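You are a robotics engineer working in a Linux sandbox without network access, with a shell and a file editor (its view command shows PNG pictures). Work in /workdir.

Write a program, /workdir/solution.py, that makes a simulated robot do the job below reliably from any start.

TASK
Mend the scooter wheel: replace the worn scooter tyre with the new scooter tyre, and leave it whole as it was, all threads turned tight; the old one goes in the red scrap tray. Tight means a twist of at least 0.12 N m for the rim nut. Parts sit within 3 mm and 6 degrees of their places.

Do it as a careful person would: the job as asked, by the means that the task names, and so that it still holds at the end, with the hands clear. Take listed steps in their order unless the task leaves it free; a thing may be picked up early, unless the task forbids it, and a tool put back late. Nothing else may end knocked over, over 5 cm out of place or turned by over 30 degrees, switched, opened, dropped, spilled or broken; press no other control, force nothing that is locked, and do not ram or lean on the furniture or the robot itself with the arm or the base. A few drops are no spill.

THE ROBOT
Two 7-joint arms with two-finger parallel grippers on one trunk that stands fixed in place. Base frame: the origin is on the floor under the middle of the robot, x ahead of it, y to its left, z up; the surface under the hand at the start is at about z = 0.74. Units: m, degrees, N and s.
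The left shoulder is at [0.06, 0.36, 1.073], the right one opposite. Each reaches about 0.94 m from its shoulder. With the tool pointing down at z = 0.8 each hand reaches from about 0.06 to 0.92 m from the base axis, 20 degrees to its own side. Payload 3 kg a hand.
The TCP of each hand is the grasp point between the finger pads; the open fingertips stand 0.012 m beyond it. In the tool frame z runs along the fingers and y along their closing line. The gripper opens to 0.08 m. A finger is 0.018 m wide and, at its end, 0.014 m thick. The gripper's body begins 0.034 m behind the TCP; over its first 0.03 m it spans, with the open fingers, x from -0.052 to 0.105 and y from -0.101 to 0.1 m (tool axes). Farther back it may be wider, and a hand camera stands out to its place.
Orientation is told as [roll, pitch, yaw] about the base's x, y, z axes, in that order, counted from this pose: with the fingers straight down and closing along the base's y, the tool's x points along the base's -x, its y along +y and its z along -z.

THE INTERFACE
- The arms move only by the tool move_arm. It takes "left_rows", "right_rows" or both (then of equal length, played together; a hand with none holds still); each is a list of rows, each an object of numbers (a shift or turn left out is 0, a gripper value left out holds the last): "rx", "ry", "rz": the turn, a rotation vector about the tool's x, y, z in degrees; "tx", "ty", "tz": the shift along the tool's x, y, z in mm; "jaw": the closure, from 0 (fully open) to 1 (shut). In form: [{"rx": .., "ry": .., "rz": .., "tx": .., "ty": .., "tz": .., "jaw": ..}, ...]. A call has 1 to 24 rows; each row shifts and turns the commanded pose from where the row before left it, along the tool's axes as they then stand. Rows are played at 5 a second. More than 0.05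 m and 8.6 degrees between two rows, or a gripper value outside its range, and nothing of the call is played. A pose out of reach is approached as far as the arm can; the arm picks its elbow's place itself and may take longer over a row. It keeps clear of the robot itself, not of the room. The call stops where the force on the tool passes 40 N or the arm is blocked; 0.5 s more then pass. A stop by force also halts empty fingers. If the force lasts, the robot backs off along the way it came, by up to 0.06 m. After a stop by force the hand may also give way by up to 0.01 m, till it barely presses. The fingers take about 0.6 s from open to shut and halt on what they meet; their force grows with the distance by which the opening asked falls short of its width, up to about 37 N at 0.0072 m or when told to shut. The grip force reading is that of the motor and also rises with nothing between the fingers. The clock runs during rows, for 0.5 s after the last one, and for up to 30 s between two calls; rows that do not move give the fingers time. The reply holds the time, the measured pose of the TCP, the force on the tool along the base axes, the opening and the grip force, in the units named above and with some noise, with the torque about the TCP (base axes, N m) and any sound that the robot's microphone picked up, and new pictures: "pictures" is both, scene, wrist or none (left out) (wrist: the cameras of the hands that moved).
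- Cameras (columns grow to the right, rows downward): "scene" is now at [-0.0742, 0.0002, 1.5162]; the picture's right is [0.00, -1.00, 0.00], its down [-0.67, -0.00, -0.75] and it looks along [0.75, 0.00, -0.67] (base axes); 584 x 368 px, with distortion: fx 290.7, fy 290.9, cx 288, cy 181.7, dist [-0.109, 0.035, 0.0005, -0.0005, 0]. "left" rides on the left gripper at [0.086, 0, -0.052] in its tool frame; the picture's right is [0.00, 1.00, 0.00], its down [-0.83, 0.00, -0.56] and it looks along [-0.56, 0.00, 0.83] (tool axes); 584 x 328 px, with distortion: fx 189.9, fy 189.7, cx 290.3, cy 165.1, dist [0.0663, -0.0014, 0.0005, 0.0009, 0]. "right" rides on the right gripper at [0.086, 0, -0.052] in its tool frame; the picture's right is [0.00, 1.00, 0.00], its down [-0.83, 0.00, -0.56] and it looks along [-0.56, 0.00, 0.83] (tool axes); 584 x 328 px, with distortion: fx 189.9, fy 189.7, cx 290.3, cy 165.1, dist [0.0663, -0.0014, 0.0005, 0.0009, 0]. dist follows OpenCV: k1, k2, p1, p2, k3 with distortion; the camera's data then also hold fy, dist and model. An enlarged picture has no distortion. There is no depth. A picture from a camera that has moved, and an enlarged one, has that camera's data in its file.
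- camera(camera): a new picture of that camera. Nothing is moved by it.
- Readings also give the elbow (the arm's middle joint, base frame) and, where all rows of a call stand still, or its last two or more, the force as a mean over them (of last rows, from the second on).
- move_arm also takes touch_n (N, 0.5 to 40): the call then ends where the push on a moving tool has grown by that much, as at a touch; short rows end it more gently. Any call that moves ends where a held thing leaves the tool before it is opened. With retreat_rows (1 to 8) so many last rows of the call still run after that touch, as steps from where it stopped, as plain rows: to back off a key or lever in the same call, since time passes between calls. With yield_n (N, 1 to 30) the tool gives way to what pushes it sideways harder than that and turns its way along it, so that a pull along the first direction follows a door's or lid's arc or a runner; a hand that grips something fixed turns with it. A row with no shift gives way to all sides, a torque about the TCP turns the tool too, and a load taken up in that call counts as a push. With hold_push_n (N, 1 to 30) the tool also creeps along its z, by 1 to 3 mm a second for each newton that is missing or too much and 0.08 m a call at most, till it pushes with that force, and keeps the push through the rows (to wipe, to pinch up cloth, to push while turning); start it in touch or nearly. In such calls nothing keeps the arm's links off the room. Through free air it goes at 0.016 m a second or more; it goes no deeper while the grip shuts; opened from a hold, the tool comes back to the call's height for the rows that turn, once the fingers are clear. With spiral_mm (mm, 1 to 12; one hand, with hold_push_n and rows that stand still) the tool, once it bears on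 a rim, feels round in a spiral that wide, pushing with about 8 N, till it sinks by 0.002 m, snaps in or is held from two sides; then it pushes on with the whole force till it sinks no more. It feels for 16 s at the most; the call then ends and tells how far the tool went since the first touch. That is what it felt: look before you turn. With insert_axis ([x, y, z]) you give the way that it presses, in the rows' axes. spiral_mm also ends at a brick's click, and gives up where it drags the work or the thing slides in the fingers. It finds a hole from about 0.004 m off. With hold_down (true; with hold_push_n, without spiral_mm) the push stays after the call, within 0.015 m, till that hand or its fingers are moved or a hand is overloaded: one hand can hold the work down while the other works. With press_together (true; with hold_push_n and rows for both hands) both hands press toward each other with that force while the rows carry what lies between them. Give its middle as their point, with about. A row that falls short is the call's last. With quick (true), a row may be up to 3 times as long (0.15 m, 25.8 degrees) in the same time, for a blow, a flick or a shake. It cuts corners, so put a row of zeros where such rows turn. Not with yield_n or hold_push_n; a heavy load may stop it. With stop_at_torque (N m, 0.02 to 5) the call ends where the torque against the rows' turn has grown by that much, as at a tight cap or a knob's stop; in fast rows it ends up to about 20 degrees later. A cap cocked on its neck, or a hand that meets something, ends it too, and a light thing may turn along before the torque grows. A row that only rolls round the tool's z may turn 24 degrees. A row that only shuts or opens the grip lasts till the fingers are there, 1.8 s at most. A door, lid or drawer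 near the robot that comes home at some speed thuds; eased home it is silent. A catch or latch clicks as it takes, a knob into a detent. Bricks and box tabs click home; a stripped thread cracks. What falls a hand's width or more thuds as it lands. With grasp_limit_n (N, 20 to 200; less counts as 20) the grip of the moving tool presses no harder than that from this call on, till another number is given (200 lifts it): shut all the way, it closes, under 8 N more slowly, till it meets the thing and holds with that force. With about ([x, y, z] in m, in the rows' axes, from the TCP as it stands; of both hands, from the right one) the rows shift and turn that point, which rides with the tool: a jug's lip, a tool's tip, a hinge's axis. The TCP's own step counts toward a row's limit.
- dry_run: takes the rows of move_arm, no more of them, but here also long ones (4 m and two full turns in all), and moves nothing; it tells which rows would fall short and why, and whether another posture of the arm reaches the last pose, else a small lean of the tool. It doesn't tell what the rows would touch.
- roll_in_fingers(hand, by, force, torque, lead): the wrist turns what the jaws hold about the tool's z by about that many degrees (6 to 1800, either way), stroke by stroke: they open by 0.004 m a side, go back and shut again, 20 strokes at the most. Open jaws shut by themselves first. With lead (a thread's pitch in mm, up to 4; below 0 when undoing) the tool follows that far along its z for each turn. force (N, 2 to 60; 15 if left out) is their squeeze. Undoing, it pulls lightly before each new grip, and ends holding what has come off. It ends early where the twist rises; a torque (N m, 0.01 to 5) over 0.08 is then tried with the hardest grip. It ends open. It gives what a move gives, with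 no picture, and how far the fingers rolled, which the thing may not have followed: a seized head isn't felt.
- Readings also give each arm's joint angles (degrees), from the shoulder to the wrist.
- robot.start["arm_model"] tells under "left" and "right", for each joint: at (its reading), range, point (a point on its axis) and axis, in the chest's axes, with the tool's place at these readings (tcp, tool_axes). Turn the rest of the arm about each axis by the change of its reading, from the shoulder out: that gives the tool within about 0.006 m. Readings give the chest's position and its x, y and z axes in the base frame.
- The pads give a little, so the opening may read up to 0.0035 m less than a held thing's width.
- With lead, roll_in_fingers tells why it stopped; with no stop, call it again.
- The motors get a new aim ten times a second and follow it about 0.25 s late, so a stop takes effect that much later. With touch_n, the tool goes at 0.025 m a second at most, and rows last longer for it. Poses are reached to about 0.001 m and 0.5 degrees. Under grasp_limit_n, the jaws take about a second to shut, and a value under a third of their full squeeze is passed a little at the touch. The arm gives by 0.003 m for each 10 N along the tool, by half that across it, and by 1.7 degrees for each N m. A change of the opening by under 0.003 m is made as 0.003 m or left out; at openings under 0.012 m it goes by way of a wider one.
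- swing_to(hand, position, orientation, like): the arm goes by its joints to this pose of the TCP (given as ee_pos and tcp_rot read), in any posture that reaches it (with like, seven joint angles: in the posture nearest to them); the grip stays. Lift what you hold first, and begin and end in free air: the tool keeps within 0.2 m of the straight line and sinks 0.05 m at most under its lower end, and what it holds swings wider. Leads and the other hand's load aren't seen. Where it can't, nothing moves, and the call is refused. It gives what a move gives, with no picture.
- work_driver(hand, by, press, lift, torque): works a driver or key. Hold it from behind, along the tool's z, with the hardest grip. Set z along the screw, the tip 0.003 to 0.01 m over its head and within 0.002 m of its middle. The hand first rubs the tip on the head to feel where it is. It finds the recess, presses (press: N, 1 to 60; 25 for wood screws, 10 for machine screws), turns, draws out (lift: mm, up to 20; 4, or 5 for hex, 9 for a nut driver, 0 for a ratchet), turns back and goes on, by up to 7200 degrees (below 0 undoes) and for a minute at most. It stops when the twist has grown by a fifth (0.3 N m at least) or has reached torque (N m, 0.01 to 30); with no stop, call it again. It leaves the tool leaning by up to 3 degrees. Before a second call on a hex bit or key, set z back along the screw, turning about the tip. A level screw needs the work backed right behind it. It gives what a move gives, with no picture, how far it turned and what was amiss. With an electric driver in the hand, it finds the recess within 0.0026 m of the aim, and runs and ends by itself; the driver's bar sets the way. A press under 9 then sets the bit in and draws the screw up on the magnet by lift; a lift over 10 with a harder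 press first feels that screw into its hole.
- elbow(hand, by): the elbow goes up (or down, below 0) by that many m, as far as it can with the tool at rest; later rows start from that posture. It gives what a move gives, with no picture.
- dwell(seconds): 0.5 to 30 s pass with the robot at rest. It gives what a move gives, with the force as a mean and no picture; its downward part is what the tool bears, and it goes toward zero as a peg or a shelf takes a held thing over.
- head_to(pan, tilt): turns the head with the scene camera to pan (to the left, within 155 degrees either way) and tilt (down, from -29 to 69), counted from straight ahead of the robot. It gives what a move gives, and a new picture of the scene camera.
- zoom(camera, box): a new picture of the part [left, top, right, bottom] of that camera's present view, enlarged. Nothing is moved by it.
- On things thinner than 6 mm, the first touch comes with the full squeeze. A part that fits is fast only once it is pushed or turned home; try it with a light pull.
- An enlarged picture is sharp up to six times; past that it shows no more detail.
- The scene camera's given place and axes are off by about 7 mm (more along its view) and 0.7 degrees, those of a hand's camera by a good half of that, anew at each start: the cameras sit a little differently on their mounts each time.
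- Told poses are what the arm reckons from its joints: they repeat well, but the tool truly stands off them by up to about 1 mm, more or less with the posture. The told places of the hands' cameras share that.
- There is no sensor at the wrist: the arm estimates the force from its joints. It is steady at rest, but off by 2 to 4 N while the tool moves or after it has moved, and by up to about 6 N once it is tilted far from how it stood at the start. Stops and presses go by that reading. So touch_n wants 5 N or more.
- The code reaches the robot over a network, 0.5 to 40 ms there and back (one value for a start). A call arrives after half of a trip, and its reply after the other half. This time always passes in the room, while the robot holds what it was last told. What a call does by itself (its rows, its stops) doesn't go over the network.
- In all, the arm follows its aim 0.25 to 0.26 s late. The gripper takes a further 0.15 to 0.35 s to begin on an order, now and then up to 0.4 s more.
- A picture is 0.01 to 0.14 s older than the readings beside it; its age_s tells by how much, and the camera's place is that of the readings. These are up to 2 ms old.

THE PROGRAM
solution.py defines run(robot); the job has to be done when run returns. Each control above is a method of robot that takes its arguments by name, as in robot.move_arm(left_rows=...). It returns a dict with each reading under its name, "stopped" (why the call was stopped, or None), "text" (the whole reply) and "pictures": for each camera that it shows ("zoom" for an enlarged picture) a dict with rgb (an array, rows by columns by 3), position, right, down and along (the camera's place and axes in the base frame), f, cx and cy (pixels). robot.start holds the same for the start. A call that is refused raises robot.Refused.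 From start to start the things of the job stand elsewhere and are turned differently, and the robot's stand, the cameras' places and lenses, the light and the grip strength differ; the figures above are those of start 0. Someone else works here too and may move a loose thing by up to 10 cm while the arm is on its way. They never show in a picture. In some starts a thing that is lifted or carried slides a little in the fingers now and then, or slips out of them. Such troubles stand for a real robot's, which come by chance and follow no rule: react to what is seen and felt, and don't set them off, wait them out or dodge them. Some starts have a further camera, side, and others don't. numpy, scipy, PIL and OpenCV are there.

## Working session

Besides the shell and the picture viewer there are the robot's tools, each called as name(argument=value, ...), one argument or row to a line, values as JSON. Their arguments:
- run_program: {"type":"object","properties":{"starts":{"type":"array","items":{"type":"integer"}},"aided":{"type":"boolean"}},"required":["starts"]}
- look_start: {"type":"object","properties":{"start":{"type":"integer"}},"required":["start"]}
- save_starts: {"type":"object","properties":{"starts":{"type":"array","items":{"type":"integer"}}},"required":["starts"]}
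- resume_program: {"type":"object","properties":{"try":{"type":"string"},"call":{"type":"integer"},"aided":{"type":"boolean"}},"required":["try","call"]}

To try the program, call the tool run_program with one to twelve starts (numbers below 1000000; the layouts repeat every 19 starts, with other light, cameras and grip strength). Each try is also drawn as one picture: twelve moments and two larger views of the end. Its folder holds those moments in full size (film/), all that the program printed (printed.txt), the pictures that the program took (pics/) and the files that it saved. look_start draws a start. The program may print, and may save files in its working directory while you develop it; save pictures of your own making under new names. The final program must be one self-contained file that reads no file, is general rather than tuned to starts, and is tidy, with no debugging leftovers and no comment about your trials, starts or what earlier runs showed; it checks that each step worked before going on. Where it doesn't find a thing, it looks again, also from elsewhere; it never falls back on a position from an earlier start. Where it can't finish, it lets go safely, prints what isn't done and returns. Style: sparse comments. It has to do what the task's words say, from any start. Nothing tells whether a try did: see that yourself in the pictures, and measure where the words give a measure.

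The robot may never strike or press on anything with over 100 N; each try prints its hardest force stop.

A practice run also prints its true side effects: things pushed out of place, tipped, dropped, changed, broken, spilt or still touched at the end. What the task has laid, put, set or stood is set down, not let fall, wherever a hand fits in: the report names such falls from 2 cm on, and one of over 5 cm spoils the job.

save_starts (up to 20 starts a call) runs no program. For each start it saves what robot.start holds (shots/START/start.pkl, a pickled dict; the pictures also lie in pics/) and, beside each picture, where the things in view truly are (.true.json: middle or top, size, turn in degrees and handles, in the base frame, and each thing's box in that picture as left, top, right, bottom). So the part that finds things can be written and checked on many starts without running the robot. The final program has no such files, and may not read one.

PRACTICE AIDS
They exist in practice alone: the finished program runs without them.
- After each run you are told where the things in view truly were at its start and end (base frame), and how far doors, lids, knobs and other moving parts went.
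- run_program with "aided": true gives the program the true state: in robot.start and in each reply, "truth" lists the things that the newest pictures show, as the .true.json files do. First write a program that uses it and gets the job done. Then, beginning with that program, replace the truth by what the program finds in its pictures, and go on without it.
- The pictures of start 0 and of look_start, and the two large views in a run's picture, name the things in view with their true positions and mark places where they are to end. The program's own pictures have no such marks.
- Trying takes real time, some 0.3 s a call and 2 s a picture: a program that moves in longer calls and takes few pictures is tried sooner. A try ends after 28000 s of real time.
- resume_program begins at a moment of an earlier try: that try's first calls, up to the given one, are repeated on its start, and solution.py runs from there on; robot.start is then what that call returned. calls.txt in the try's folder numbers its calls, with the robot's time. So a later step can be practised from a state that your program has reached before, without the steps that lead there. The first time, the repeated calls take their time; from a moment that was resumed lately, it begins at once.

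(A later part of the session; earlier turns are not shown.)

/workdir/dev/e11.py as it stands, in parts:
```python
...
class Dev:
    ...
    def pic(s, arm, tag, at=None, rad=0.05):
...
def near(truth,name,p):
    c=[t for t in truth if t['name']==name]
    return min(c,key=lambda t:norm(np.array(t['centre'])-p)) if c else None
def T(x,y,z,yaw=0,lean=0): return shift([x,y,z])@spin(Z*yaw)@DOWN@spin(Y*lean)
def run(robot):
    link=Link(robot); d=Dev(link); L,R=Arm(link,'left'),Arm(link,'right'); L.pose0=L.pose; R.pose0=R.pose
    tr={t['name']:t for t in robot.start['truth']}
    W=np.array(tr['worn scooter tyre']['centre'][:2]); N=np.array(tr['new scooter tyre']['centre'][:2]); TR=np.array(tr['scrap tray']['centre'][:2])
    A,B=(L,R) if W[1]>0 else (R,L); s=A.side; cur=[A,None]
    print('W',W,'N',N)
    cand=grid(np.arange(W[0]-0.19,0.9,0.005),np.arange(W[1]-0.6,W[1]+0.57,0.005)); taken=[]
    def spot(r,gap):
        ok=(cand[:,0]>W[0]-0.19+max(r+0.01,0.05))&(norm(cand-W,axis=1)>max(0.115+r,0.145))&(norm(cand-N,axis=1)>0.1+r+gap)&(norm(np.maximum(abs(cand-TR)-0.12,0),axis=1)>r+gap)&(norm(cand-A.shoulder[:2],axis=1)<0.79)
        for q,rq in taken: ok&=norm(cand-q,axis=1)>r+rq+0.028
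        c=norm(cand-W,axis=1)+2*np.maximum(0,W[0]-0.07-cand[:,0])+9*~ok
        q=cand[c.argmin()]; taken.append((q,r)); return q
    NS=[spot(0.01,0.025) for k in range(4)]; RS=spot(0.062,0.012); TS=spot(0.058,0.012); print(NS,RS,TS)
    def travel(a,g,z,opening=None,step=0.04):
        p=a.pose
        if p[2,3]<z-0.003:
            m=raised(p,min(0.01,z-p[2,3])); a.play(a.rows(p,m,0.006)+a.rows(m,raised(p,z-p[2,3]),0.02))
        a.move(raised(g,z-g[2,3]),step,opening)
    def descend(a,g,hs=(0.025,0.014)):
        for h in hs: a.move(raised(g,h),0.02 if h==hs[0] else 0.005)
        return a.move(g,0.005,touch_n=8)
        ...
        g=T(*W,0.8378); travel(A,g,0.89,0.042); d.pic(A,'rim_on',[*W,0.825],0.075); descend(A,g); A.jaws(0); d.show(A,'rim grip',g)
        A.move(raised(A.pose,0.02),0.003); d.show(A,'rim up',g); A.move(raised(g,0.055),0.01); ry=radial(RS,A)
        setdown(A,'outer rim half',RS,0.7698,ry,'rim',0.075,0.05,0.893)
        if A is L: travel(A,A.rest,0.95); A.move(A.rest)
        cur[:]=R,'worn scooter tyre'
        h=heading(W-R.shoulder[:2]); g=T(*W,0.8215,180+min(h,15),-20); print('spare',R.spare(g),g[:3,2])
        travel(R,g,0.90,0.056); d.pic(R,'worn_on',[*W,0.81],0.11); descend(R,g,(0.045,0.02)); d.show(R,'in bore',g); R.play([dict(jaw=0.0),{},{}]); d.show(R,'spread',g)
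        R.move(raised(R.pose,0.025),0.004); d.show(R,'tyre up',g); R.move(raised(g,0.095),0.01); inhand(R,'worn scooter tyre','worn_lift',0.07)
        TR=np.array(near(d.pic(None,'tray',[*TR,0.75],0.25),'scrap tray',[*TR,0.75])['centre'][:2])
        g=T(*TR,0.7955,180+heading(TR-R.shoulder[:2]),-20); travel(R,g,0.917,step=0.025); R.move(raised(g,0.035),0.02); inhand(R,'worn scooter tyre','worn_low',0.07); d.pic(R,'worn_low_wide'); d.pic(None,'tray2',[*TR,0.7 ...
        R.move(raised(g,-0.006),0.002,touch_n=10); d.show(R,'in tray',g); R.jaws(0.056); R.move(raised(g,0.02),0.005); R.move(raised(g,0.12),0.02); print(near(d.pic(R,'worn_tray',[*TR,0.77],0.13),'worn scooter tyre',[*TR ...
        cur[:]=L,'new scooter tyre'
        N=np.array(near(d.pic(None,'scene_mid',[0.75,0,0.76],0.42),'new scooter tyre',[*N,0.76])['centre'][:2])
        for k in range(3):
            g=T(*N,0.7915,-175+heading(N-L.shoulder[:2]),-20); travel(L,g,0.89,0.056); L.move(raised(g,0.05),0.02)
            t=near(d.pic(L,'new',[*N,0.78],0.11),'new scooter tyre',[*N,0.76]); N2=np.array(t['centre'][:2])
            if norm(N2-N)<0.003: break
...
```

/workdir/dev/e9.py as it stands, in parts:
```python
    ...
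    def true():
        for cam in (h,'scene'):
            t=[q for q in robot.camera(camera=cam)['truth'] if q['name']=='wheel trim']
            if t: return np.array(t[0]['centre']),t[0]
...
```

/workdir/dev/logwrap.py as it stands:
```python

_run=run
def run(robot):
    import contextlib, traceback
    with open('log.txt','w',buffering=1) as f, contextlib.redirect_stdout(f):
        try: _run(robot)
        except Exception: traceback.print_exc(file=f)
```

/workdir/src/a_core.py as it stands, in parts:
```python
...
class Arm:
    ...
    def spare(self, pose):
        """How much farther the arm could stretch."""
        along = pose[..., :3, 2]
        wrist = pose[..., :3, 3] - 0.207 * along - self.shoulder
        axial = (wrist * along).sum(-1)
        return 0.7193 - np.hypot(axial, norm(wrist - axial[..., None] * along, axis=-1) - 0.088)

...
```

```bash
cd /workdir && sed -i 's/,-20)/,20)/g; s/180+min(h,15),20)/180+min(h,18),LEAN)/; s/180+heading(TR-R.shoulder\[:2\]),20)/180+heading(TR-R.shoulder[:2]),LEAN)/' dev/e11.py && sed -i "s/    print('W',W,'N',N)/    print('W',W,'N',N); LEAN=27 if W[0]>0.77 else 18/" dev/e11.py && cat src/a_core.py dev/e11.py dev/logwrap.py > solution.py && grep -n LEAN dev/e11.py | cut -c1-150 && python3 -c "
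exec(open('solution.py').read())
class K: state={}
R=Arm(K,'right')
for l in (20,25,27,30): print(l,R.spare(T(0.79,0.13,0.8215,195,l)),R.spare(T(0.79,0.13,0.917,195,l)),R.spare(T(0.79,0.13,0.8215,200,l)))
import pickle
for s in range(19):
    t={q['name']:q for q in __import__('json').load(open(__import__('glob').glob(f'shots/{s}/pics/*scene.true.json')[0]))}
    print(s,t['worn scooter tyre']['centre'][:2],t.get('new scooter tyre',{}).get('centre'),end='; ')
"
```

```text
35:    print('W',W,'N',N); LEAN=27 if W[0]>0.77 else 18
111:        h=heading(W-R.shoulder[:2]); g=T(*W,0.8215,180+min(h,18),LEAN); print('spare',R.spare(g),g[:3,2])
115:        g=T(*TR,0.7955,180+heading(TR-R.shoulder[:2]),LEAN); travel(R,g,0.917,step=0.025); R.move(raised(g,0.035),0.02); inhand(R,'worn scooter ty
20 -0.014809480169703515 -0.009956161769916316 -0.013343851653839112
25 -0.0034855430533001774 0.0031993610357893276 -0.001790436270716067
27 0.0006061215977327672 0.00807282725314118 0.002369493688261781
30 0.006252101987846648 0.01493784233698714 0.008088502392958219Traceback (most recent call last):
  File "<string>", line 8, in <module>
    t={q['name']:q for q in __import__('json').load(open(__import__('glob').glob(f'shots/{s}/pics/*scene.true.json')[0]))}
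       ~^^^^^^^^
TypeError: string indices must be integers, not 'str'
```

```bash
cd /workdir && sed -i 's/LEAN=27 if/LEAN=32 if/' dev/e11.py && cat src/a_core.py dev/e11.py dev/logwrap.py > solution.py && python3 -c "
import json,glob
for s in range(19):
    j=json.load(open(glob.glob(f'shots/{s}/pics/*scene.true.json')[0]))
    l=[v for v in j.values() if isinstance(v,list)][0]
    t={q['name']:q for q in l}
    print(s,t['worn scooter tyre']['centre'][:2],t.get('new scooter tyre',{}).get('centre')[:2],end='; ')
"
```

```text
0 [0.74, 0.03] [0.746, 0.354]; 1 [0.74, 0.08] [0.82, 0.436]; 2 [0.74, 0.03] [0.751, 0.294]; 3 [0.79, 0.13] [0.805, 0.585]; 4 [0.74, 0.03] [0.788, 0.395]; 5 [0.74, -0.07] [0.779, 0.171]; 6 [0.74, 0.08] [0.802, 0.398]; 7 [0.74, -0.02] [0.819, 0.401]; 8 [0.74, 0.03] [0.9, 0.398]; 9 [0.79, 0.13] [0.792, 0.461]; 10 [0.74, 0.03] [0.774, 0.34]; 11 [0.74, 0.03] [0.772, 0.28]; 12 [0.74, 0.03] [0.785, 0.32]; 13 [0.74, -0.07] [0.809, 0.322]; 14 [0.74, 0.03] [0.722, 0.296]; 15 [0.74, 0.03] [0.746, 0.341]; 16 [0.74, -0.07] [0.728, 0.315]; 17 [0.74, -0.02] [0.752, 0.293]; 18 [0.74, 0.03] [0.748, 0.33]; 
```

run_program(
  starts=[0,3,5],
  aided=true,
)

```text
start 0: the program ran to its end; ended at 0 s after 0 calls; force stops 0; side effects: none; picture: runs/013_start0/film.png
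truly, at the start (base frame, m): new scooter tyre middle [0.746, 0.354, 0.765], turned 102.0 degrees; outer rim half middle [0.74, 0.03, 0.822], turned -90.0 degrees; wheel trim middle [0.74, 0.03, 0.852], turned -90.0 degrees; worn scooter tyre middle [0.74, 0.03, 0.795], turned -90.0 degrees; red scrap tray top [0.8, -0.3, 0.744], turned -90.0 degrees
truly, at the end (base frame, m): new scooter tyre middle [0.746, 0.354, 0.765], turned 102.0 degrees; outer rim half middle [0.74, 0.03, 0.822], turned -90.0 degrees; wheel trim middle [0.74, 0.03, 0.852], turned -90.0 degrees; worn scooter tyre middle [0.74, 0.03, 0.795], turned -90.0 degrees; red scrap tray top [0.8, -0.3, 0.744], turned -90.0 degrees

start 3: the program ran to its end; ended at 0 s after 0 calls; force stops 0; side effects: none; picture: runs/013_start3/film.png
truly, at the start (base frame, m): new scooter tyre middle [0.805, 0.585, 0.765], turned 64.0 degrees; outer rim half middle [0.79, 0.13, 0.822], turned -90.0 degrees; wheel trim middle [0.79, 0.13, 0.852], turned -90.0 degrees; worn scooter tyre middle [0.79, 0.13, 0.795], turned -90.0 degrees; red scrap tray top [0.85, -0.2, 0.744], turned -90.0 degrees
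truly, at the end (base frame, m): new scooter tyre middle [0.805, 0.585, 0.765], turned 64.0 degrees; outer rim half middle [0.79, 0.13, 0.822], turned -90.0 degrees; wheel trim middle [0.79, 0.13, 0.852], turned -90.0 degrees; worn scooter tyre middle [0.79, 0.13, 0.795], turned -90.0 degrees; red scrap tray top [0.85, -0.2, 0.744], turned -90.0 degrees

start 5: the program ran to its end; ended at 0 s after 0 calls; force stops 0; side effects: none; picture: runs/013_start5/film.png
truly, at the start (base frame, m): new scooter tyre middle [0.779, 0.171, 0.765], turned -19.0 degrees; outer rim half middle [0.74, -0.07, 0.822], turned -90.0 degrees; wheel trim middle [0.74, -0.07, 0.852], turned -90.0 degrees; worn scooter tyre middle [0.74, -0.07, 0.795], turned -90.0 degrees; red scrap tray top [0.8, -0.4, 0.744], turned -90.0 degrees
truly, at the end (base frame, m): new scooter tyre middle [0.779, 0.171, 0.765], turned -19.0 degrees; outer rim half middle [0.74, -0.07, 0.822], turned -90.0 degrees; wheel trim middle [0.74, -0.07, 0.852], turned -90.0 degrees; worn scooter tyre middle [0.74, -0.07, 0.795], turned -90.0 degrees; red scrap tray top [0.8, -0.4, 0.744], turned -90.0 degrees
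```

```bash
cd /workdir && cat runs/013_start0/log.txt
```

```text
Traceback (most recent call last):
  File "solution.py", line 350, in run
    try: _run(robot)
         ~~~~^^^^^^^
  File "solution.py", line 212, in run
    W=np.array(tr['worn scooter tyre']['centre'][:2]); N=np.array(tr['new scooter tyre']['centre'][:2]); TR=np.array(tr['scrap tray']['centre'][:2])
                                                                                                                     ~~^^^^^^^^^^^^^^
KeyError: 'scrap tray'
```

```bash
cd /workdir && python3 - <<'E'
s=open('dev/e11.py').read()
s=s.replace("tr['scrap tray']['centre'][:2]","tr['red scrap tray']['top'][:2]")
s=s.replace("TR=np.array(near(d.pic(None,'tray',[*TR,0.75],0.25),'scrap tray',[*TR,0.75])['centre'][:2])","TR=np.array(([t['top'] for t in d.pic(None,'tray',[*TR,0.75],0.25) if t['name']=='red scrap tray']+[TR])[0][:2])")
open('dev/e11.py','w').write(s)
E
cat src/a_core.py dev/e11.py dev/logwrap.py > solution.py
cat > dev/mock.py <<'E'
import pickle,sys,os,json,glob,numpy as np
from scipy.spatial.transform import Rotation as Rot
class Mock:
    class Refused(Exception): pass
    def __init__(s,n):
        s.start=pickle.load(open(f'/workdir/shots/{n}/start.pkl','rb')); j=json.load(open(glob.glob(f'/workdir/shots/{n}/pics/*scene.true.json')[0]))
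        s.start['truth']=[v for v in j.values() if isinstance(v,list)][0]; s.st=dict(s.start); s.h='left'
    def move_arm(s,left_rows=None,right_rows=None,**k):
        h='left' if left_rows else 'right'; s.h=h; D=np.diag([-1.,1,-1]); R=Rot.from_euler('xyz',s.st[h+'_tcp_rot'],degrees=True).as_matrix()@D; p=np.array(s.st[h+'_ee_pos'])
        rows=left_rows or right_rows; assert len(rows)<=24; json.dumps(rows)
        for r in rows:
            t=np.array([r.get(a,0) for a in('tx','ty','tz')])/1000; v=np.array([r.get(a,0.) for a in('rx','ry','rz')]); assert np.linalg.norm(t)<=.05 and (np.linalg.norm(v)<=8.6 or not v[:2].any())
            p=p+R@t; R=R@Rot.from_rotvec(v,degrees=True).as_matrix()
        s.st[h+'_ee_pos']=p.round(4).tolist(); s.st[h+'_tcp_rot']=Rot.from_matrix(R@D).as_euler('xyz',degrees=True).round(1).tolist(); s.st['time_s']+=len(rows)*.2+.5
        return dict(s.st)
    def camera(s,camera):
        p=s.st[s.h+'_ee_pos']
        return dict(stopped=None,text='',pictures=s.start['pictures'],truth=s.start['truth']+[dict(name=n,centre=[*p[:2],.75],yaw=0,tilt=0,foot_top_z=0) for n in('rim nut','wheel trim','outer rim half')])
    def zoom(s,camera,box):
        assert box[2]>box[0]+20 and box[3]>box[1]+20,box
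        r=s.camera(camera); r['pictures']={'zoom':r['pictures'][camera]}; return r
src=open('/workdir/solution.py').read(); os.makedirs('/tmp/mock',exist_ok=True); os.chdir('/tmp/mock'); g={}; exec(compile(src,'/workdir/solution.py','exec'),g); g['run'](Mock(int(sys.argv[1])))
E
for s in 0 3 5; do python3 dev/mock.py $s; head -2 /tmp/mock/log.txt; tail -3 /tmp/mock/log.txt | cut -c1-200; done
```

```text
W [0.74 0.03] N [0.746 0.354]
[array([0.74 , 0.175]), array([ 0.675, -0.1  ]), array([0.675, 0.16 ]), array([0.805, 0.16 ])] [0.835 0.505] [0.675 0.51 ]
press t 1086.7000000000153 p [0.74, 0.03, 0.8527] r [0.0, 0.0, 0.0] F [0.1, 0.1, 0.1] Tz 0.0 w 0.0799 0.1 err [  0.    0.  -19.8] 
  TRIM {'name': 'wheel trim', 'centre': [0.74, 0.03, 0.852], 'size': [0.114, 0.114, 0.044], 'yaw': -90.0, 'tilt': 0, 'foot_top_z': [0.83, 0.874], 'box': [266, 160, 298, 184]}
FINISHED 1093.0000000000155
W [0.79 0.13] N [0.805 0.585]
[array([0.79 , 0.275]), array([0.725, 0.   ]), array([0.725, 0.26 ]), array([0.84, 0.27])] [0.735 0.36 ] [0.675 0.695]
press t 1084.500000000015 p [0.79, 0.13, 0.8527] r [0.0, 0.0, 0.0] F [0.0, -0.2, 0.0] Tz 0.0 w 0.08 0.1 err [  0.    0.  -19.8] 
  TRIM {'name': 'wheel trim', 'centre': [0.79, 0.13, 0.852], 'size': [0.114, 0.114, 0.044], 'yaw': -90.0, 'tilt': 0, 'foot_top_z': [0.83, 0.874], 'box': [277, 165, 304, 185]}
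FINISHED 1090.6000000000151
W [ 0.74 -0.07] N [0.779 0.171]
[array([ 0.735, -0.215]), array([ 0.675, -0.2  ]), array([ 0.805, -0.2  ]), array([0.675, 0.06 ])] [ 0.74  -0.595] [ 0.74 -0.07]
press t 1058.0000000000143 p [0.74, -0.07, 0.8527] r [0.0, 0.0, 0.0] F [0.0, -0.1, -0.1] Tz 0.02 w 0.08 0.0 err [  0.    0.  -19.8] 
  TRIM {'name': 'wheel trim', 'centre': [0.74, -0.07, 0.852], 'size': [0.114, 0.114, 0.044], 'yaw': -90.0, 'tilt': 0, 'foot_top_z': [0.83, 0.874], 'box': [295, 157, 327, 183]}
FINISHED 1064.3000000000145
```

```bash
cd /workdir && python3 - <<'E'
s=open('dev/e11.py').read()
s=s.replace("NS=[spot(0.01,0.025) for k in range(4)]; RS=spot(0.062,0.012); TS=spot(0.058,0.012);","RS=spot(0.062,0.012,-s); NS=[spot(0.01,0.025,0) for k in range(4)]; TS=spot(0.058,0.012,0);")
s=s.replace("def spot(r,gap):","def spot(r,gap,side):").replace("+9*~ok","+9*~ok-0.05*side*np.sign(cand[:,1]-W[1])").replace("W[1]+0.57","W[1]+0.55").replace("max(0.115+r,0.145)","max(0.115+r,0.15)").replace("<140]","<148]")
open('dev/e11.py','w').write(s)
E
cat src/a_core.py dev/e11.py dev/logwrap.py > solution.py
for s in 0 1 2 3 4 5 6 7 8 9 13 14; do timeout 4 python3 dev/mock.py $s; head -2 /tmp/mock/log.txt | sed 's/array//g' | tr '\n' ' '; echo; done
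```

```text
W [0.74 0.03] N [0.746 0.354] [([0.74, 0.18]), ([0.815, 0.16 ]), ([0.685, 0.17 ]), ([0.785, 0.2  ])] [ 0.635 -0.115] [0.835 0.5  ] 
W [0.74 0.08] N [0.82  0.436] [([0.74, 0.23]), ([0.83, 0.2 ]), ([0.685, 0.22 ]), ([0.79, 0.23])] [ 0.635 -0.065] [0.695 0.32 ] 
W [0.74 0.03] N [0.751 0.294] [([0.815, 0.16 ]), ([0.685, 0.17 ]), ([0.64 , 0.145]), ([0.645, 0.2  ])] [ 0.635 -0.115] [0.67  0.445] 
W [0.79 0.13] N [0.805 0.585] [([0.79, 0.28]), ([0.735, 0.27 ]), ([0.84 , 0.275]), ([0.755, 0.315])] [ 0.685 -0.015] [0.83  0.375] 
W [0.74 0.03] N [0.788 0.395] [([0.74, 0.18]), ([0.815, 0.16 ]), ([0.685, 0.17 ]), ([0.785, 0.2  ])] [ 0.635 -0.115] [0.67  0.265] 
W [ 0.74 -0.07] N [0.779 0.171] [([ 0.735, -0.22 ]), ([ 0.815, -0.2  ]), ([ 0.685, -0.21 ]), ([ 0.78, -0.24])] [0.63 0.07] [ 0.675 -0.59 ] 
W [0.74 0.08] N [0.802 0.398] [([0.74, 0.23]), ([0.83, 0.2 ]), ([0.685, 0.22 ]), ([0.79, 0.23])] [ 0.635 -0.065] [0.65 0.31] 
W [ 0.74 -0.02] N [0.819 0.401] [([ 0.735, -0.17 ]), ([ 0.815, -0.15 ]), ([ 0.685, -0.16 ]), ([ 0.78, -0.19])] [0.665 0.145] [ 0.675 -0.54 ] 
W [0.74 0.03] N [0.9   0.398] [([0.74, 0.18]), ([0.815, 0.16 ]), ([0.685, 0.17 ]), ([0.785, 0.2  ])] [ 0.635 -0.115] [0.705 0.27 ] 
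W [0.79 0.13] N [0.792 0.461] [([0.79, 0.28]), ([0.735, 0.27 ]), ([0.84 , 0.275]), ([0.755, 0.315])] [ 0.685 -0.015] [0.72  0.615] 
W [ 0.74 -0.07] N [0.809 0.322] [([ 0.735, -0.22 ]), ([ 0.815, -0.2  ]), ([ 0.685, -0.21 ]), ([ 0.78, -0.24])] [0.69 0.1 ] [ 0.675 -0.59 ] 
W [0.74 0.03] N [0.722 0.296] [([0.815, 0.16 ]), ([0.67 , 0.165]), ([0.83, 0.21]), ([0.63 , 0.135])] [ 0.635 -0.115] [0.845 0.415] 
```

run_program(
  starts=[0,1,2,3,4,5,6,7,8,9,13,14],
  aided=true,
)

```text
start 0: the program ran to its end; ended at 480 s after 222 calls; force stops 1, the hardest at 50 N; side effects: sw tyre is still touched; picture: runs/014_start0/film.png
truly, at the start (base frame, m): new scooter tyre middle [0.746, 0.354, 0.765], turned 102.0 degrees; outer rim half middle [0.74, 0.03, 0.822], turned -90.0 degrees; wheel trim middle [0.74, 0.03, 0.852], turned -90.0 degrees; worn scooter tyre middle [0.74, 0.03, 0.795], turned -90.0 degrees; red scrap tray top [0.8, -0.3, 0.744], turned -90.0 degrees
truly, at the end (base frame, m): new scooter tyre middle [0.368, 0.56, 1.057], turned -83.0 degrees; outer rim half middle [0.636, -0.115, 0.754], turned -69.0 degrees; rim nut middle [0.815, 0.161, 0.751], turned -5.0 degrees; rim nut middle [0.74, 0.181, 0.751], turned 25.0 degrees; rim nut middle [0.785, 0.2, 0.751], turned 20.0 degrees; rim nut middle [0.685, 0.171, 0.751], turned 30.0 degrees; wheel trim middle [0.835, 0.5, 0.762], turned -90.0 degrees; worn scooter tyre middle [0.74, 0.03, 0.795], turned -90.0 degrees; red scrap tray top [0.8, -0.3, 0.744], turned -90.0 degrees

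start 1: the program ran to its end; ended at 467 s after 220 calls; force stops 1, the hardest at 131 N; side effects: none; picture: runs/014_start1/film.png
truly, at the start (base frame, m): new scooter tyre middle [0.82, 0.436, 0.765], turned -175.0 degrees; outer rim half middle [0.74, 0.08, 0.822], turned -90.0 degrees; wheel trim middle [0.74, 0.08, 0.852], turned -90.0 degrees; worn scooter tyre middle [0.74, 0.08, 0.795], turned -90.0 degrees; red scrap tray top [0.8, -0.25, 0.744], turned -90.0 degrees; scrap tray middle [0.8, -0.25, 0.754], turned -90.0 degrees
truly, at the end (base frame, m): new scooter tyre middle [0.743, 0.077, 0.845], turned 151.0 degrees; outer rim half middle [0.635, -0.065, 0.754], turned -70.0 degrees; rim nut middle [0.83, 0.201, 0.751], turned -15.0 degrees; rim nut middle [0.74, 0.23, 0.751], turned 25.0 degrees; rim nut middle [0.791, 0.229, 0.751], turned 10.0 degrees; rim nut middle [0.685, 0.22, 0.751], turned 30.0 degrees; wheel trim middle [0.695, 0.32, 0.762], turned -90.0 degrees; worn scooter tyre middle [0.739, 0.08, 0.795], turned -90.0 degrees; red scrap tray top [0.8, -0.25, 0.744], turned -90.0 degrees

start 2: the program ran to its end; ended at 685 s after 365 calls; force stops 1, the hardest at 49 N; side effects: none; picture: runs/014_start2/film.png
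truly, at the start (base frame, m): new scooter tyre middle [0.751, 0.294, 0.765], turned -179.0 degrees; outer rim half middle [0.74, 0.03, 0.822], turned -90.0 degrees; wheel trim middle [0.74, 0.03, 0.852], turned -90.0 degrees; worn scooter tyre middle [0.74, 0.03, 0.795], turned -90.0 degrees; red scrap tray top [0.8, -0.3, 0.744], turned -90.0 degrees; scrap tray middle [0.8, -0.3, 0.754], turned -90.0 degrees
truly, at the end (base frame, m): new scooter tyre middle [0.74, 0.03, 0.795], turned 166.0 degrees; outer rim half middle [0.739, 0.029, 0.822], turned -90.0 degrees; rim nut middle [0.685, 0.171, 0.751], turned 30.0 degrees; rim nut middle [0.646, 0.201, 0.751], turned 30.0 degrees; rim nut middle [0.642, 0.146, 0.751], turned 30.0 degrees; wheel trim middle [0.669, 0.447, 0.762], turned -90.0 degrees; worn scooter tyre middle [0.8, -0.301, 0.769], turned -103.0 degrees

start 3: the program ran to its end; ended at 471 s after 219 calls; force stops 1, the hardest at 365 N; side effects: none; picture: runs/014_start3/film.png
truly, at the start (base frame, m): new scooter tyre middle [0.805, 0.585, 0.765], turned 64.0 degrees; outer rim half middle [0.79, 0.13, 0.822], turned -90.0 degrees; wheel trim middle [0.79, 0.13, 0.852], turned -90.0 degrees; worn scooter tyre middle [0.79, 0.13, 0.795], turned -90.0 degrees; red scrap tray top [0.85, -0.2, 0.744], turned -90.0 degrees
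truly, at the end (base frame, m): new scooter tyre middle [0.794, 0.131, 0.845], turned -84.0 degrees; outer rim half middle [0.685, -0.015, 0.754], turned -70.0 degrees; rim nut middle [0.735, 0.27, 0.751], turned 31.0 degrees; rim nut middle [0.79, 0.28, 0.751], turned 25.0 degrees; rim nut middle [0.754, 0.316, 0.751], turned 30.0 degrees; rim nut middle [0.84, 0.275, 0.751], turned 5.0 degrees; wheel trim middle [0.83, 0.375, 0.762], turned -90.0 degrees; worn scooter tyre middle [0.791, 0.13, 0.795], turned -98.0 degrees; red scrap tray top [0.85, -0.2, 0.744], turned -90.0 degrees

start 4: the program ran to its end; ended at 289 s after 123 calls; force stops 0; side effects: none; picture: runs/014_start4/film.png
truly, at the start (base frame, m): new scooter tyre middle [0.788, 0.395, 0.765], turned 51.0 degrees; outer rim half middle [0.74, 0.03, 0.822], turned -90.0 degrees; wheel trim middle [0.74, 0.03, 0.852], turned -90.0 degrees; worn scooter tyre middle [0.74, 0.03, 0.795], turned -90.0 degrees; red scrap tray top [0.8, -0.3, 0.744], turned -90.0 degrees
truly, at the end (base frame, m): new scooter tyre middle [0.788, 0.395, 0.765], turned 51.0 degrees; outer rim half middle [0.74, 0.029, 0.822], turned -90.0 degrees; rim nut middle [0.815, 0.161, 0.751], turned -5.0 degrees; rim nut middle [0.74, 0.181, 0.751], turned 25.0 degrees; rim nut middle [0.716, 0.054, 0.835], turned -90.0 degrees; rim nut middle [0.706, 0.072, 0.835], turned 38.0 degrees; wheel trim middle [0.671, 0.264, 0.762], turned -90.0 degrees; worn scooter tyre middle [0.74, 0.03, 0.795], turned -90.0 degrees; red scrap tray top [0.8, -0.3, 0.744], turned -90.0 degrees

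start 5: the program ran to its end; ended at 212 s after 93 calls; force stops 0; side effects: none; picture: runs/014_start5/film.png
truly, at the start (base frame, m): new scooter tyre middle [0.779, 0.171, 0.765], turned -19.0 degrees; outer rim half middle [0.74, -0.07, 0.822], turned -90.0 degrees; wheel trim middle [0.74, -0.07, 0.852], turned -90.0 degrees; worn scooter tyre middle [0.74, -0.07, 0.795], turned -90.0 degrees; red scrap tray top [0.8, -0.4, 0.744], turned -90.0 degrees
truly, at the end (base frame, m): new scooter tyre middle [0.779, 0.171, 0.765], turned -19.0 degrees; outer rim half middle [0.74, -0.07, 0.822], turned -90.0 degrees; rim nut middle [0.78, -0.245, 0.751], turned -143.0 degrees; rim nut middle [0.735, -0.221, 0.751], turned 35.0 degrees; rim nut middle [0.716, -0.046, 0.835], turned -90.0 degrees; rim nut middle [0.716, -0.094, 0.836], turned -90.0 degrees; wheel trim middle [0.675, -0.59, 0.762], turned -90.0 degrees; worn scooter tyre middle [0.74, -0.07, 0.795], turned -90.0 degrees; red scrap tray top [0.8, -0.4, 0.744], turned -90.0 degrees

start 6: the program ran to its end; ended at 465 s after 221 calls; force stops 1, the hardest at 45 N; side effects: sw tyre is still touched; picture: runs/014_start6/film.png
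truly, at the start (base frame, m): new scooter tyre middle [0.802, 0.398, 0.765], turned 157.0 degrees; outer rim half middle [0.74, 0.08, 0.822], turned -90.0 degrees; wheel trim middle [0.74, 0.08, 0.852], turned -90.0 degrees; worn scooter tyre middle [0.74, 0.08, 0.795], turned -90.0 degrees; red scrap tray top [0.8, -0.25, 0.744], turned -90.0 degrees; scrap tray middle [0.8, -0.25, 0.754], turned -90.0 degrees
truly, at the end (base frame, m): new scooter tyre middle [0.369, 0.56, 1.055], turned -33.0 degrees; outer rim half middle [0.634, -0.066, 0.754], turned -70.0 degrees; rim nut middle [0.831, 0.2, 0.751], turned -15.0 degrees; rim nut middle [0.74, 0.23, 0.751], turned 25.0 degrees; rim nut middle [0.79, 0.231, 0.751], turned 10.0 degrees; rim nut middle [0.686, 0.22, 0.751], turned 30.0 degrees; wheel trim middle [0.65, 0.31, 0.762], turned -90.0 degrees; worn scooter tyre middle [0.74, 0.08, 0.795], turned -90.0 degrees; red scrap tray top [0.8, -0.25, 0.744], turned -90.0 degrees

start 7: the program ran to its end; ended at 464 s after 219 calls; force stops 1, the hardest at 47 N; side effects: sw tyre is still touched; picture: runs/014_start7/film.png
truly, at the start (base frame, m): new scooter tyre middle [0.819, 0.401, 0.765], turned -59.0 degrees; outer rim half middle [0.74, -0.02, 0.822], turned -90.0 degrees; wheel trim middle [0.74, -0.02, 0.852], turned -90.0 degrees; worn scooter tyre middle [0.74, -0.02, 0.795], turned -90.0 degrees; red scrap tray top [0.8, -0.35, 0.744], turned -90.0 degrees
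truly, at the end (base frame, m): new scooter tyre middle [0.369, 0.56, 1.057], turned 112.0 degrees; outer rim half middle [0.665, 0.145, 0.754], turned -121.0 degrees; rim nut middle [0.815, -0.15, 0.751], turned 65.0 degrees; rim nut middle [0.735, -0.171, 0.751], turned 35.0 degrees; rim nut middle [0.781, -0.19, 0.751], turned 40.0 degrees; rim nut middle [0.685, -0.16, 0.751], turned 30.0 degrees; wheel trim middle [0.676, -0.54, 0.762], turned -90.0 degrees; worn scooter tyre middle [0.74, -0.02, 0.795], turned -90.0 degrees; red scrap tray top [0.8, -0.35, 0.744], turned -90.0 degrees

start 8: the program ran to its end; ended at 475 s after 221 calls; force stops 2, the hardest at 47 N; side effects: sw tyre is still touched; picture: runs/014_start8/film.png
truly, at the start (base frame, m): new scooter tyre middle [0.9, 0.398, 0.765], turned -35.0 degrees; outer rim half middle [0.74, 0.03, 0.822], turned -90.0 degrees; wheel trim middle [0.74, 0.03, 0.852], turned -90.0 degrees; worn scooter tyre middle [0.74, 0.03, 0.795], turned -90.0 degrees; red scrap tray top [0.8, -0.3, 0.744], turned -90.0 degrees; scrap tray middle [0.8, -0.3, 0.754], turned -90.0 degrees
truly, at the end (base frame, m): new scooter tyre middle [0.37, 0.56, 1.053], turned 136.0 degrees; outer rim half middle [0.635, -0.116, 0.754], turned -70.0 degrees; rim nut middle [0.815, 0.16, 0.751], turned -5.0 degrees; rim nut middle [0.74, 0.18, 0.751], turned 25.0 degrees; rim nut middle [0.786, 0.199, 0.751], turned 20.0 degrees; rim nut middle [0.686, 0.171, 0.751], turned 30.0 degrees; wheel trim middle [0.706, 0.27, 0.762], turned -90.0 degrees; worn scooter tyre middle [0.74, 0.03, 0.795], turned -90.0 degrees; red scrap tray top [0.8, -0.3, 0.744], turned -90.0 degrees

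start 9: the program ran to its end; ended at 217 s after 93 calls; force stops 0; side effects: none; picture: runs/014_start9/film.png
truly, at the start (base frame, m): new scooter tyre middle [0.792, 0.461, 0.765], turned -66.0 degrees; outer rim half middle [0.79, 0.13, 0.822], turned -90.0 degrees; wheel trim middle [0.79, 0.13, 0.852], turned -90.0 degrees; worn scooter tyre middle [0.79, 0.13, 0.795], turned -90.0 degrees; red scrap tray top [0.85, -0.2, 0.744], turned -90.0 degrees; scrap tray middle [0.85, -0.2, 0.754], turned -90.0 degrees
truly, at the end (base frame, m): new scooter tyre middle [0.792, 0.461, 0.765], turned -66.0 degrees; outer rim half middle [0.79, 0.13, 0.822], turned -90.0 degrees; rim nut middle [0.744, 0.247, 0.749], turned 29.0 degrees; rim nut middle [0.791, 0.28, 0.751], turned 25.0 degrees; rim nut middle [0.766, 0.154, 0.835], turned -90.0 degrees; rim nut middle [0.766, 0.106, 0.836], turned -90.0 degrees; wheel trim middle [0.721, 0.616, 0.762], turned -90.0 degrees; worn scooter tyre middle [0.79, 0.13, 0.795], turned -90.0 degrees; red scrap tray top [0.85, -0.2, 0.744], turned -90.0 degrees

start 13: the program ran to its end; ended at 475 s after 220 calls; force stops 1, the hardest at 48 N; side effects: sw tyre is still touched; picture: runs/014_start13/film.png
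truly, at the start (base frame, m): new scooter tyre middle [0.809, 0.322, 0.765], turned -141.0 degrees; outer rim half middle [0.74, -0.07, 0.822], turned -90.0 degrees; wheel trim middle [0.74, -0.07, 0.852], turned -90.0 degrees; worn scooter tyre middle [0.74, -0.07, 0.795], turned -90.0 degrees; red scrap tray top [0.8, -0.4, 0.744], turned -90.0 degrees; scrap tray middle [0.8, -0.4, 0.754], turned -90.0 degrees
truly, at the end (base frame, m): new scooter tyre middle [0.368, 0.56, 1.056], turned 39.0 degrees; outer rim half middle [0.69, 0.1, 0.754], turned -130.0 degrees; rim nut middle [0.815, -0.202, 0.751], turned 65.0 degrees; rim nut middle [0.735, -0.222, 0.751], turned 35.0 degrees; rim nut middle [0.78, -0.241, 0.751], turned 41.0 degrees; rim nut middle [0.684, -0.211, 0.751], turned 30.0 degrees; wheel trim middle [0.675, -0.591, 0.762], turned -91.0 degrees; worn scooter tyre middle [0.74, -0.07, 0.795], turned -90.0 degrees; red scrap tray top [0.8, -0.4, 0.744], turned -90.0 degrees

start 14: the program ran to its end; ended at 471 s after 221 calls; force stops 1, the hardest at 360 N; side effects: none; picture: runs/014_start14/film.png
truly, at the start (base frame, m): new scooter tyre middle [0.722, 0.296, 0.765], turned -12.0 degrees; outer rim half middle [0.74, 0.03, 0.822], turned -90.0 degrees; wheel trim middle [0.74, 0.03, 0.852], turned -90.0 degrees; worn scooter tyre middle [0.74, 0.03, 0.795], turned -90.0 degrees; red scrap tray top [0.8, -0.3, 0.744], turned -90.0 degrees; scrap tray middle [0.8, -0.3, 0.754], turned -90.0 degrees
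truly, at the end (base frame, m): new scooter tyre middle [0.744, 0.032, 0.845], turned 31.0 degrees; outer rim half middle [0.636, -0.116, 0.754], turned -70.0 degrees; rim nut middle [0.67, 0.166, 0.751], turned 30.0 degrees; rim nut middle [0.815, 0.16, 0.751], turned -5.0 degrees; rim nut middle [0.631, 0.135, 0.751], turned 30.0 degrees; rim nut middle [0.829, 0.209, 0.751], turned 20.0 degrees; wheel trim middle [0.845, 0.416, 0.762], turned -90.0 degrees; worn scooter tyre middle [0.74, 0.029, 0.795], turned -58.0 degrees; red scrap tray top [0.8, -0.3, 0.744], turned -90.0 degrees
```

```bash
cd /workdir && sed -n '/^spare/,$p' runs/014_start0/log.txt | cut -c1-230; for s in 1 3 14; do echo == $s; sed -n '/^spare/,$p' runs/014_start$s/log.txt | grep -v "^{" | cut -c1-200; done
```

```text
spare 0.07666335819481884 [ 0.2939  0.0955 -0.9511]
in bore t 416.7 p [0.7396, 0.0305, 0.8478] r [0.6, 18.4, -162.0] F [-0.7, 0.7, 0.5] Tz -0.03 w 0.0558 0.1 err [-0.4  0.5 26.3] 
spread t 418.2 p [0.7396, 0.0294, 0.8476] r [-0.1, 18.0, -162.2] F [0.0, -0.6, -0.7] Tz -0.16 w 0.0799 0.1 err [-0.4 -0.6 26.1] 
tyre up t 420.2 p [0.7393, 0.0294, 0.8724] r [-0.1, 18.0, -162.2] F [0.3, -0.6, -0.3] Tz -0.07 w 0.0799 0.1 err [-0.7 -0.6 50.9] 
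  INHAND worn_lift (array([-37.5,   0.1, 114.8]), 0, np.float64(72.2)) 0.0799
  INHAND worn_low (array([ -43.5, -334.4,   22.3]), 0, np.float64(85.6)) 0.0799
in tray t 431.5 p [0.7999, -0.3009, 0.7905] r [0.5, 17.8, -175.4] F [1.2, -0.7, -0.3] Tz 0.01 w 0.0799 0.1 err [-0.1 -0.9 -5. ] 
{'name': 'worn scooter tyre', 'centre': [0.74, 0.03, 0.795], 'size': [0.198, 0.198, 0.05], 'yaw': -90.0, 'tilt': 0, 'foot_top_z': [0.77, 0.82]}
spread t 458.6 p [0.7461, 0.354, 0.7915] r [-0.5, 19.9, -175.9] F [-0.5, -0.3, 1.5] Tz 0.16 w 0.0736 0.0 err [0.1 0.  0. ] 
  INHAND new_lift (array([-9.4,  0.5, 25.4]), 1, np.float64(-82.8)) 0.0736
  INHAND new_over (array([-9.4,  0.2, 24.6]), 0, np.float64(-82.9)) 0.0736
MISHAP stopped in row 4 (left hand): the force on the tool passed its limit at 50 N (the readings are from after the stop); the commanded pose is now the measured one new scooter tyre
at t 470.2 p [0.7412, 0.0293, 0.8705] r [-0.1, 21.4, 165.0] F [-4.1, 3.0, 4.3] Tz 0.07 w 0.0733 0.1  
{'name': 'new scooter tyre', 'centre': [0.368, 0.56, 1.057], 'size': [0.198, 0.198, 0.05], 'yaw': -83.0, 'tilt': 21, 'foot_top_z': [0.994, 1.12]}
== 1
spare 0.05015066200596552 [ 0.2939  0.0955 -0.9511]
in bore t 406.4 p [0.7395, 0.0799, 0.8466] r [0.2, 18.2, -162.2] F [-3.0, 1.8, 0.0] Tz -0.19 w 0.0558 0.0 err [-0.5 -0.1 25.1] 
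spread t 408.0 p [0.7396, 0.0799, 0.8475] r [0.2, 18.2, -162.2] F [1.3, 0.5, 0.7] Tz -0.13 w 0.0799 0.1 err [-0.4 -0.1 26. ] 
tyre up t 409.9 p [0.7395, 0.0798, 0.8724] r [0.0, 17.8, -162.2] F [1.3, 0.2, 0.7] Tz -0.17 w 0.0799 0.1 err [-0.5 -0.2 50.9] 
  INHAND worn_lift (array([-37.2,   0.3, 115.6]), 0, np.float64(71.7)) 0.0799
  INHAND worn_low (array([ -21.7, -336.2,   29.8]), 0, np.float64(81.7)) 0.0799
in tray t 421.2 p [0.7996, -0.251, 0.7905] r [-0.1, 17.7, -171.7] F [1.4, 0.1, 1.6] Tz -0.03 w 0.0799 0.0 err [-0.4 -1.  -5. ] 
spread t 447.4 p [0.8205, 0.4352, 0.7912] r [0.3, 20.2, -168.9] F [-0.3, -1.2, -0.4] Tz 0.03 w 0.0742 0.0 err [ 0.5 -0.8 -0.3] 
  INHAND new_lift (array([-9.7, -0.5, 24.3]), 1, np.float64(-5.6)) 0.0742
  INHAND new_over (array([-9.4, -0.8, 24.6]), 1, np.float64(-6.3)) 0.0742
MISHAP stopped in row 3 (left hand): the force on the tool passed its limit at 131 N (the readings are from after the stop); the commanded pose is now the measured one new scooter tyre
at t 458.0 p [0.7444, 0.0786, 0.8743] r [0.4, 21.3, 164.9] F [-0.3, 0.0, -1.4] Tz -0.05 w 0.0549 0.0  
== 3
spare 0.010870001382418781 [ 0.504   0.1638 -0.848 ]
in bore t 407.6 p [0.7896, 0.1304, 0.846] r [0.2, 32.1, -162.4] F [-4.2, -2.0, 2.4] Tz -0.04 w 0.056 0.3 err [-0.4  0.4 24.5] 
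spread t 409.5 p [0.7895, 0.1303, 0.8459] r [0.1, 32.1, -162.4] F [-0.1, 0.1, 0.9] Tz 0.1 w 0.08 0.1 err [-0.5  0.3 24.4] 
tyre up t 411.4 p [0.7902, 0.1303, 0.87] r [0.1, 32.1, -161.9] F [-0.2, 1.0, -0.5] Tz -0.05 w 0.08 0.0 err [ 0.2  0.3 48.5] 
  INHAND worn_lift (array([-63.9,  -0.2, 103. ]), 0, np.float64(72.0)) 0.08
  INHAND worn_low (array([ -12.6, -335.7,   33. ]), 0, np.float64(78.6)) 0.08
in tray t 424.1 p [0.8505, -0.2006, 0.7889] r [-0.3, 32.1, -168.8] F [-2.1, 1.0, -0.2] Tz 0.11 w 0.08 0.1 err [ 0.5 -0.6 -6.6] 
spread t 450.4 p [0.8052, 0.5851, 0.7913] r [0.1, 20.4, -158.3] F [0.7, 2.0, 2.3] Tz -0.15 w 0.0728 0.1 err [ 0.2  0.1 -0.2] 
  INHAND new_lift (array([-9.5,  0.1, 24.6]), 1, np.float64(-137.7)) 0.0728
  INHAND new_over (array([-9.3,  0.1, 24.9]), 1, np.float64(-138.5)) 0.0728
MISHAP stopped in row 3 (left hand): the force on the tool passed its limit at 365 N (the readings are from after the stop); the commanded pose is now the measured one new scooter tyre
at t 461.6 p [0.8131, 0.1357, 0.9078] r [-0.1, 25.9, 165.5] F [-0.6, 0.2, 0.1] Tz 0.05 w 0.0403 0.1  
== 14
spare 0.07666335819481884 [ 0.2939  0.0955 -0.9511]
in bore t 409.4 p [0.7401, 0.0305, 0.8487] r [0.3, 18.1, -162.4] F [-1.6, -3.6, 2.2] Tz -0.01 w 0.0561 1.0 err [ 0.1  0.5 27.2] 
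spread t 411.0 p [0.7403, 0.0309, 0.8481] r [-0.4, 17.8, -162.1] F [-1.1, -1.6, -0.1] Tz 0.11 w 0.08 0.1 err [ 0.3  0.9 26.6] 
tyre up t 412.9 p [0.7408, 0.031, 0.8732] r [-0.4, 17.8, -162.1] F [-0.9, -0.4, -2.0] Tz -0.16 w 0.08 0.2 err [ 0.8  1.  51.7] 
  INHAND worn_lift (array([-36.3,  -0.2, 115.9]), 0, np.float64(71.9)) 0.08
  INHAND worn_low (array([ -44.1, -333.9,   21.3]), 0, np.float64(85.6)) 0.08
in tray t 424.3 p [0.8002, -0.3005, 0.7887] r [-0.3, 18.0, -175.8] F [-2.0, -2.4, 1.8] Tz 0.23 w 0.08 0.1 err [ 0.2 -0.5 -6.8] 
spread t 451.8 p [0.7225, 0.2959, 0.7915] r [-0.1, 19.6, 179.1] F [-0.9, -2.2, -1.8] Tz -0.05 w 0.0736 0.1 err [ 0.5 -0.1  0. ] 
  INHAND new_lift (array([-9.6, -0.5, 24.8]), 0, np.float64(169.3)) 0.0736
  INHAND new_over (array([-9.1, -0.6, 24.9]), 1, np.float64(168.8)) 0.0736
MISHAP stopped in row 3 (left hand): the force on the tool passed its limit at 360 N (the readings are from after the stop); the commanded pose is now the measured one new scooter tyre
at t 461.6 p [0.7523, 0.0314, 0.8918] r [0.4, 22.0, 165.8] F [-0.3, -0.5, -1.5] Tz -0.19 w 0.0438 0.0  
```

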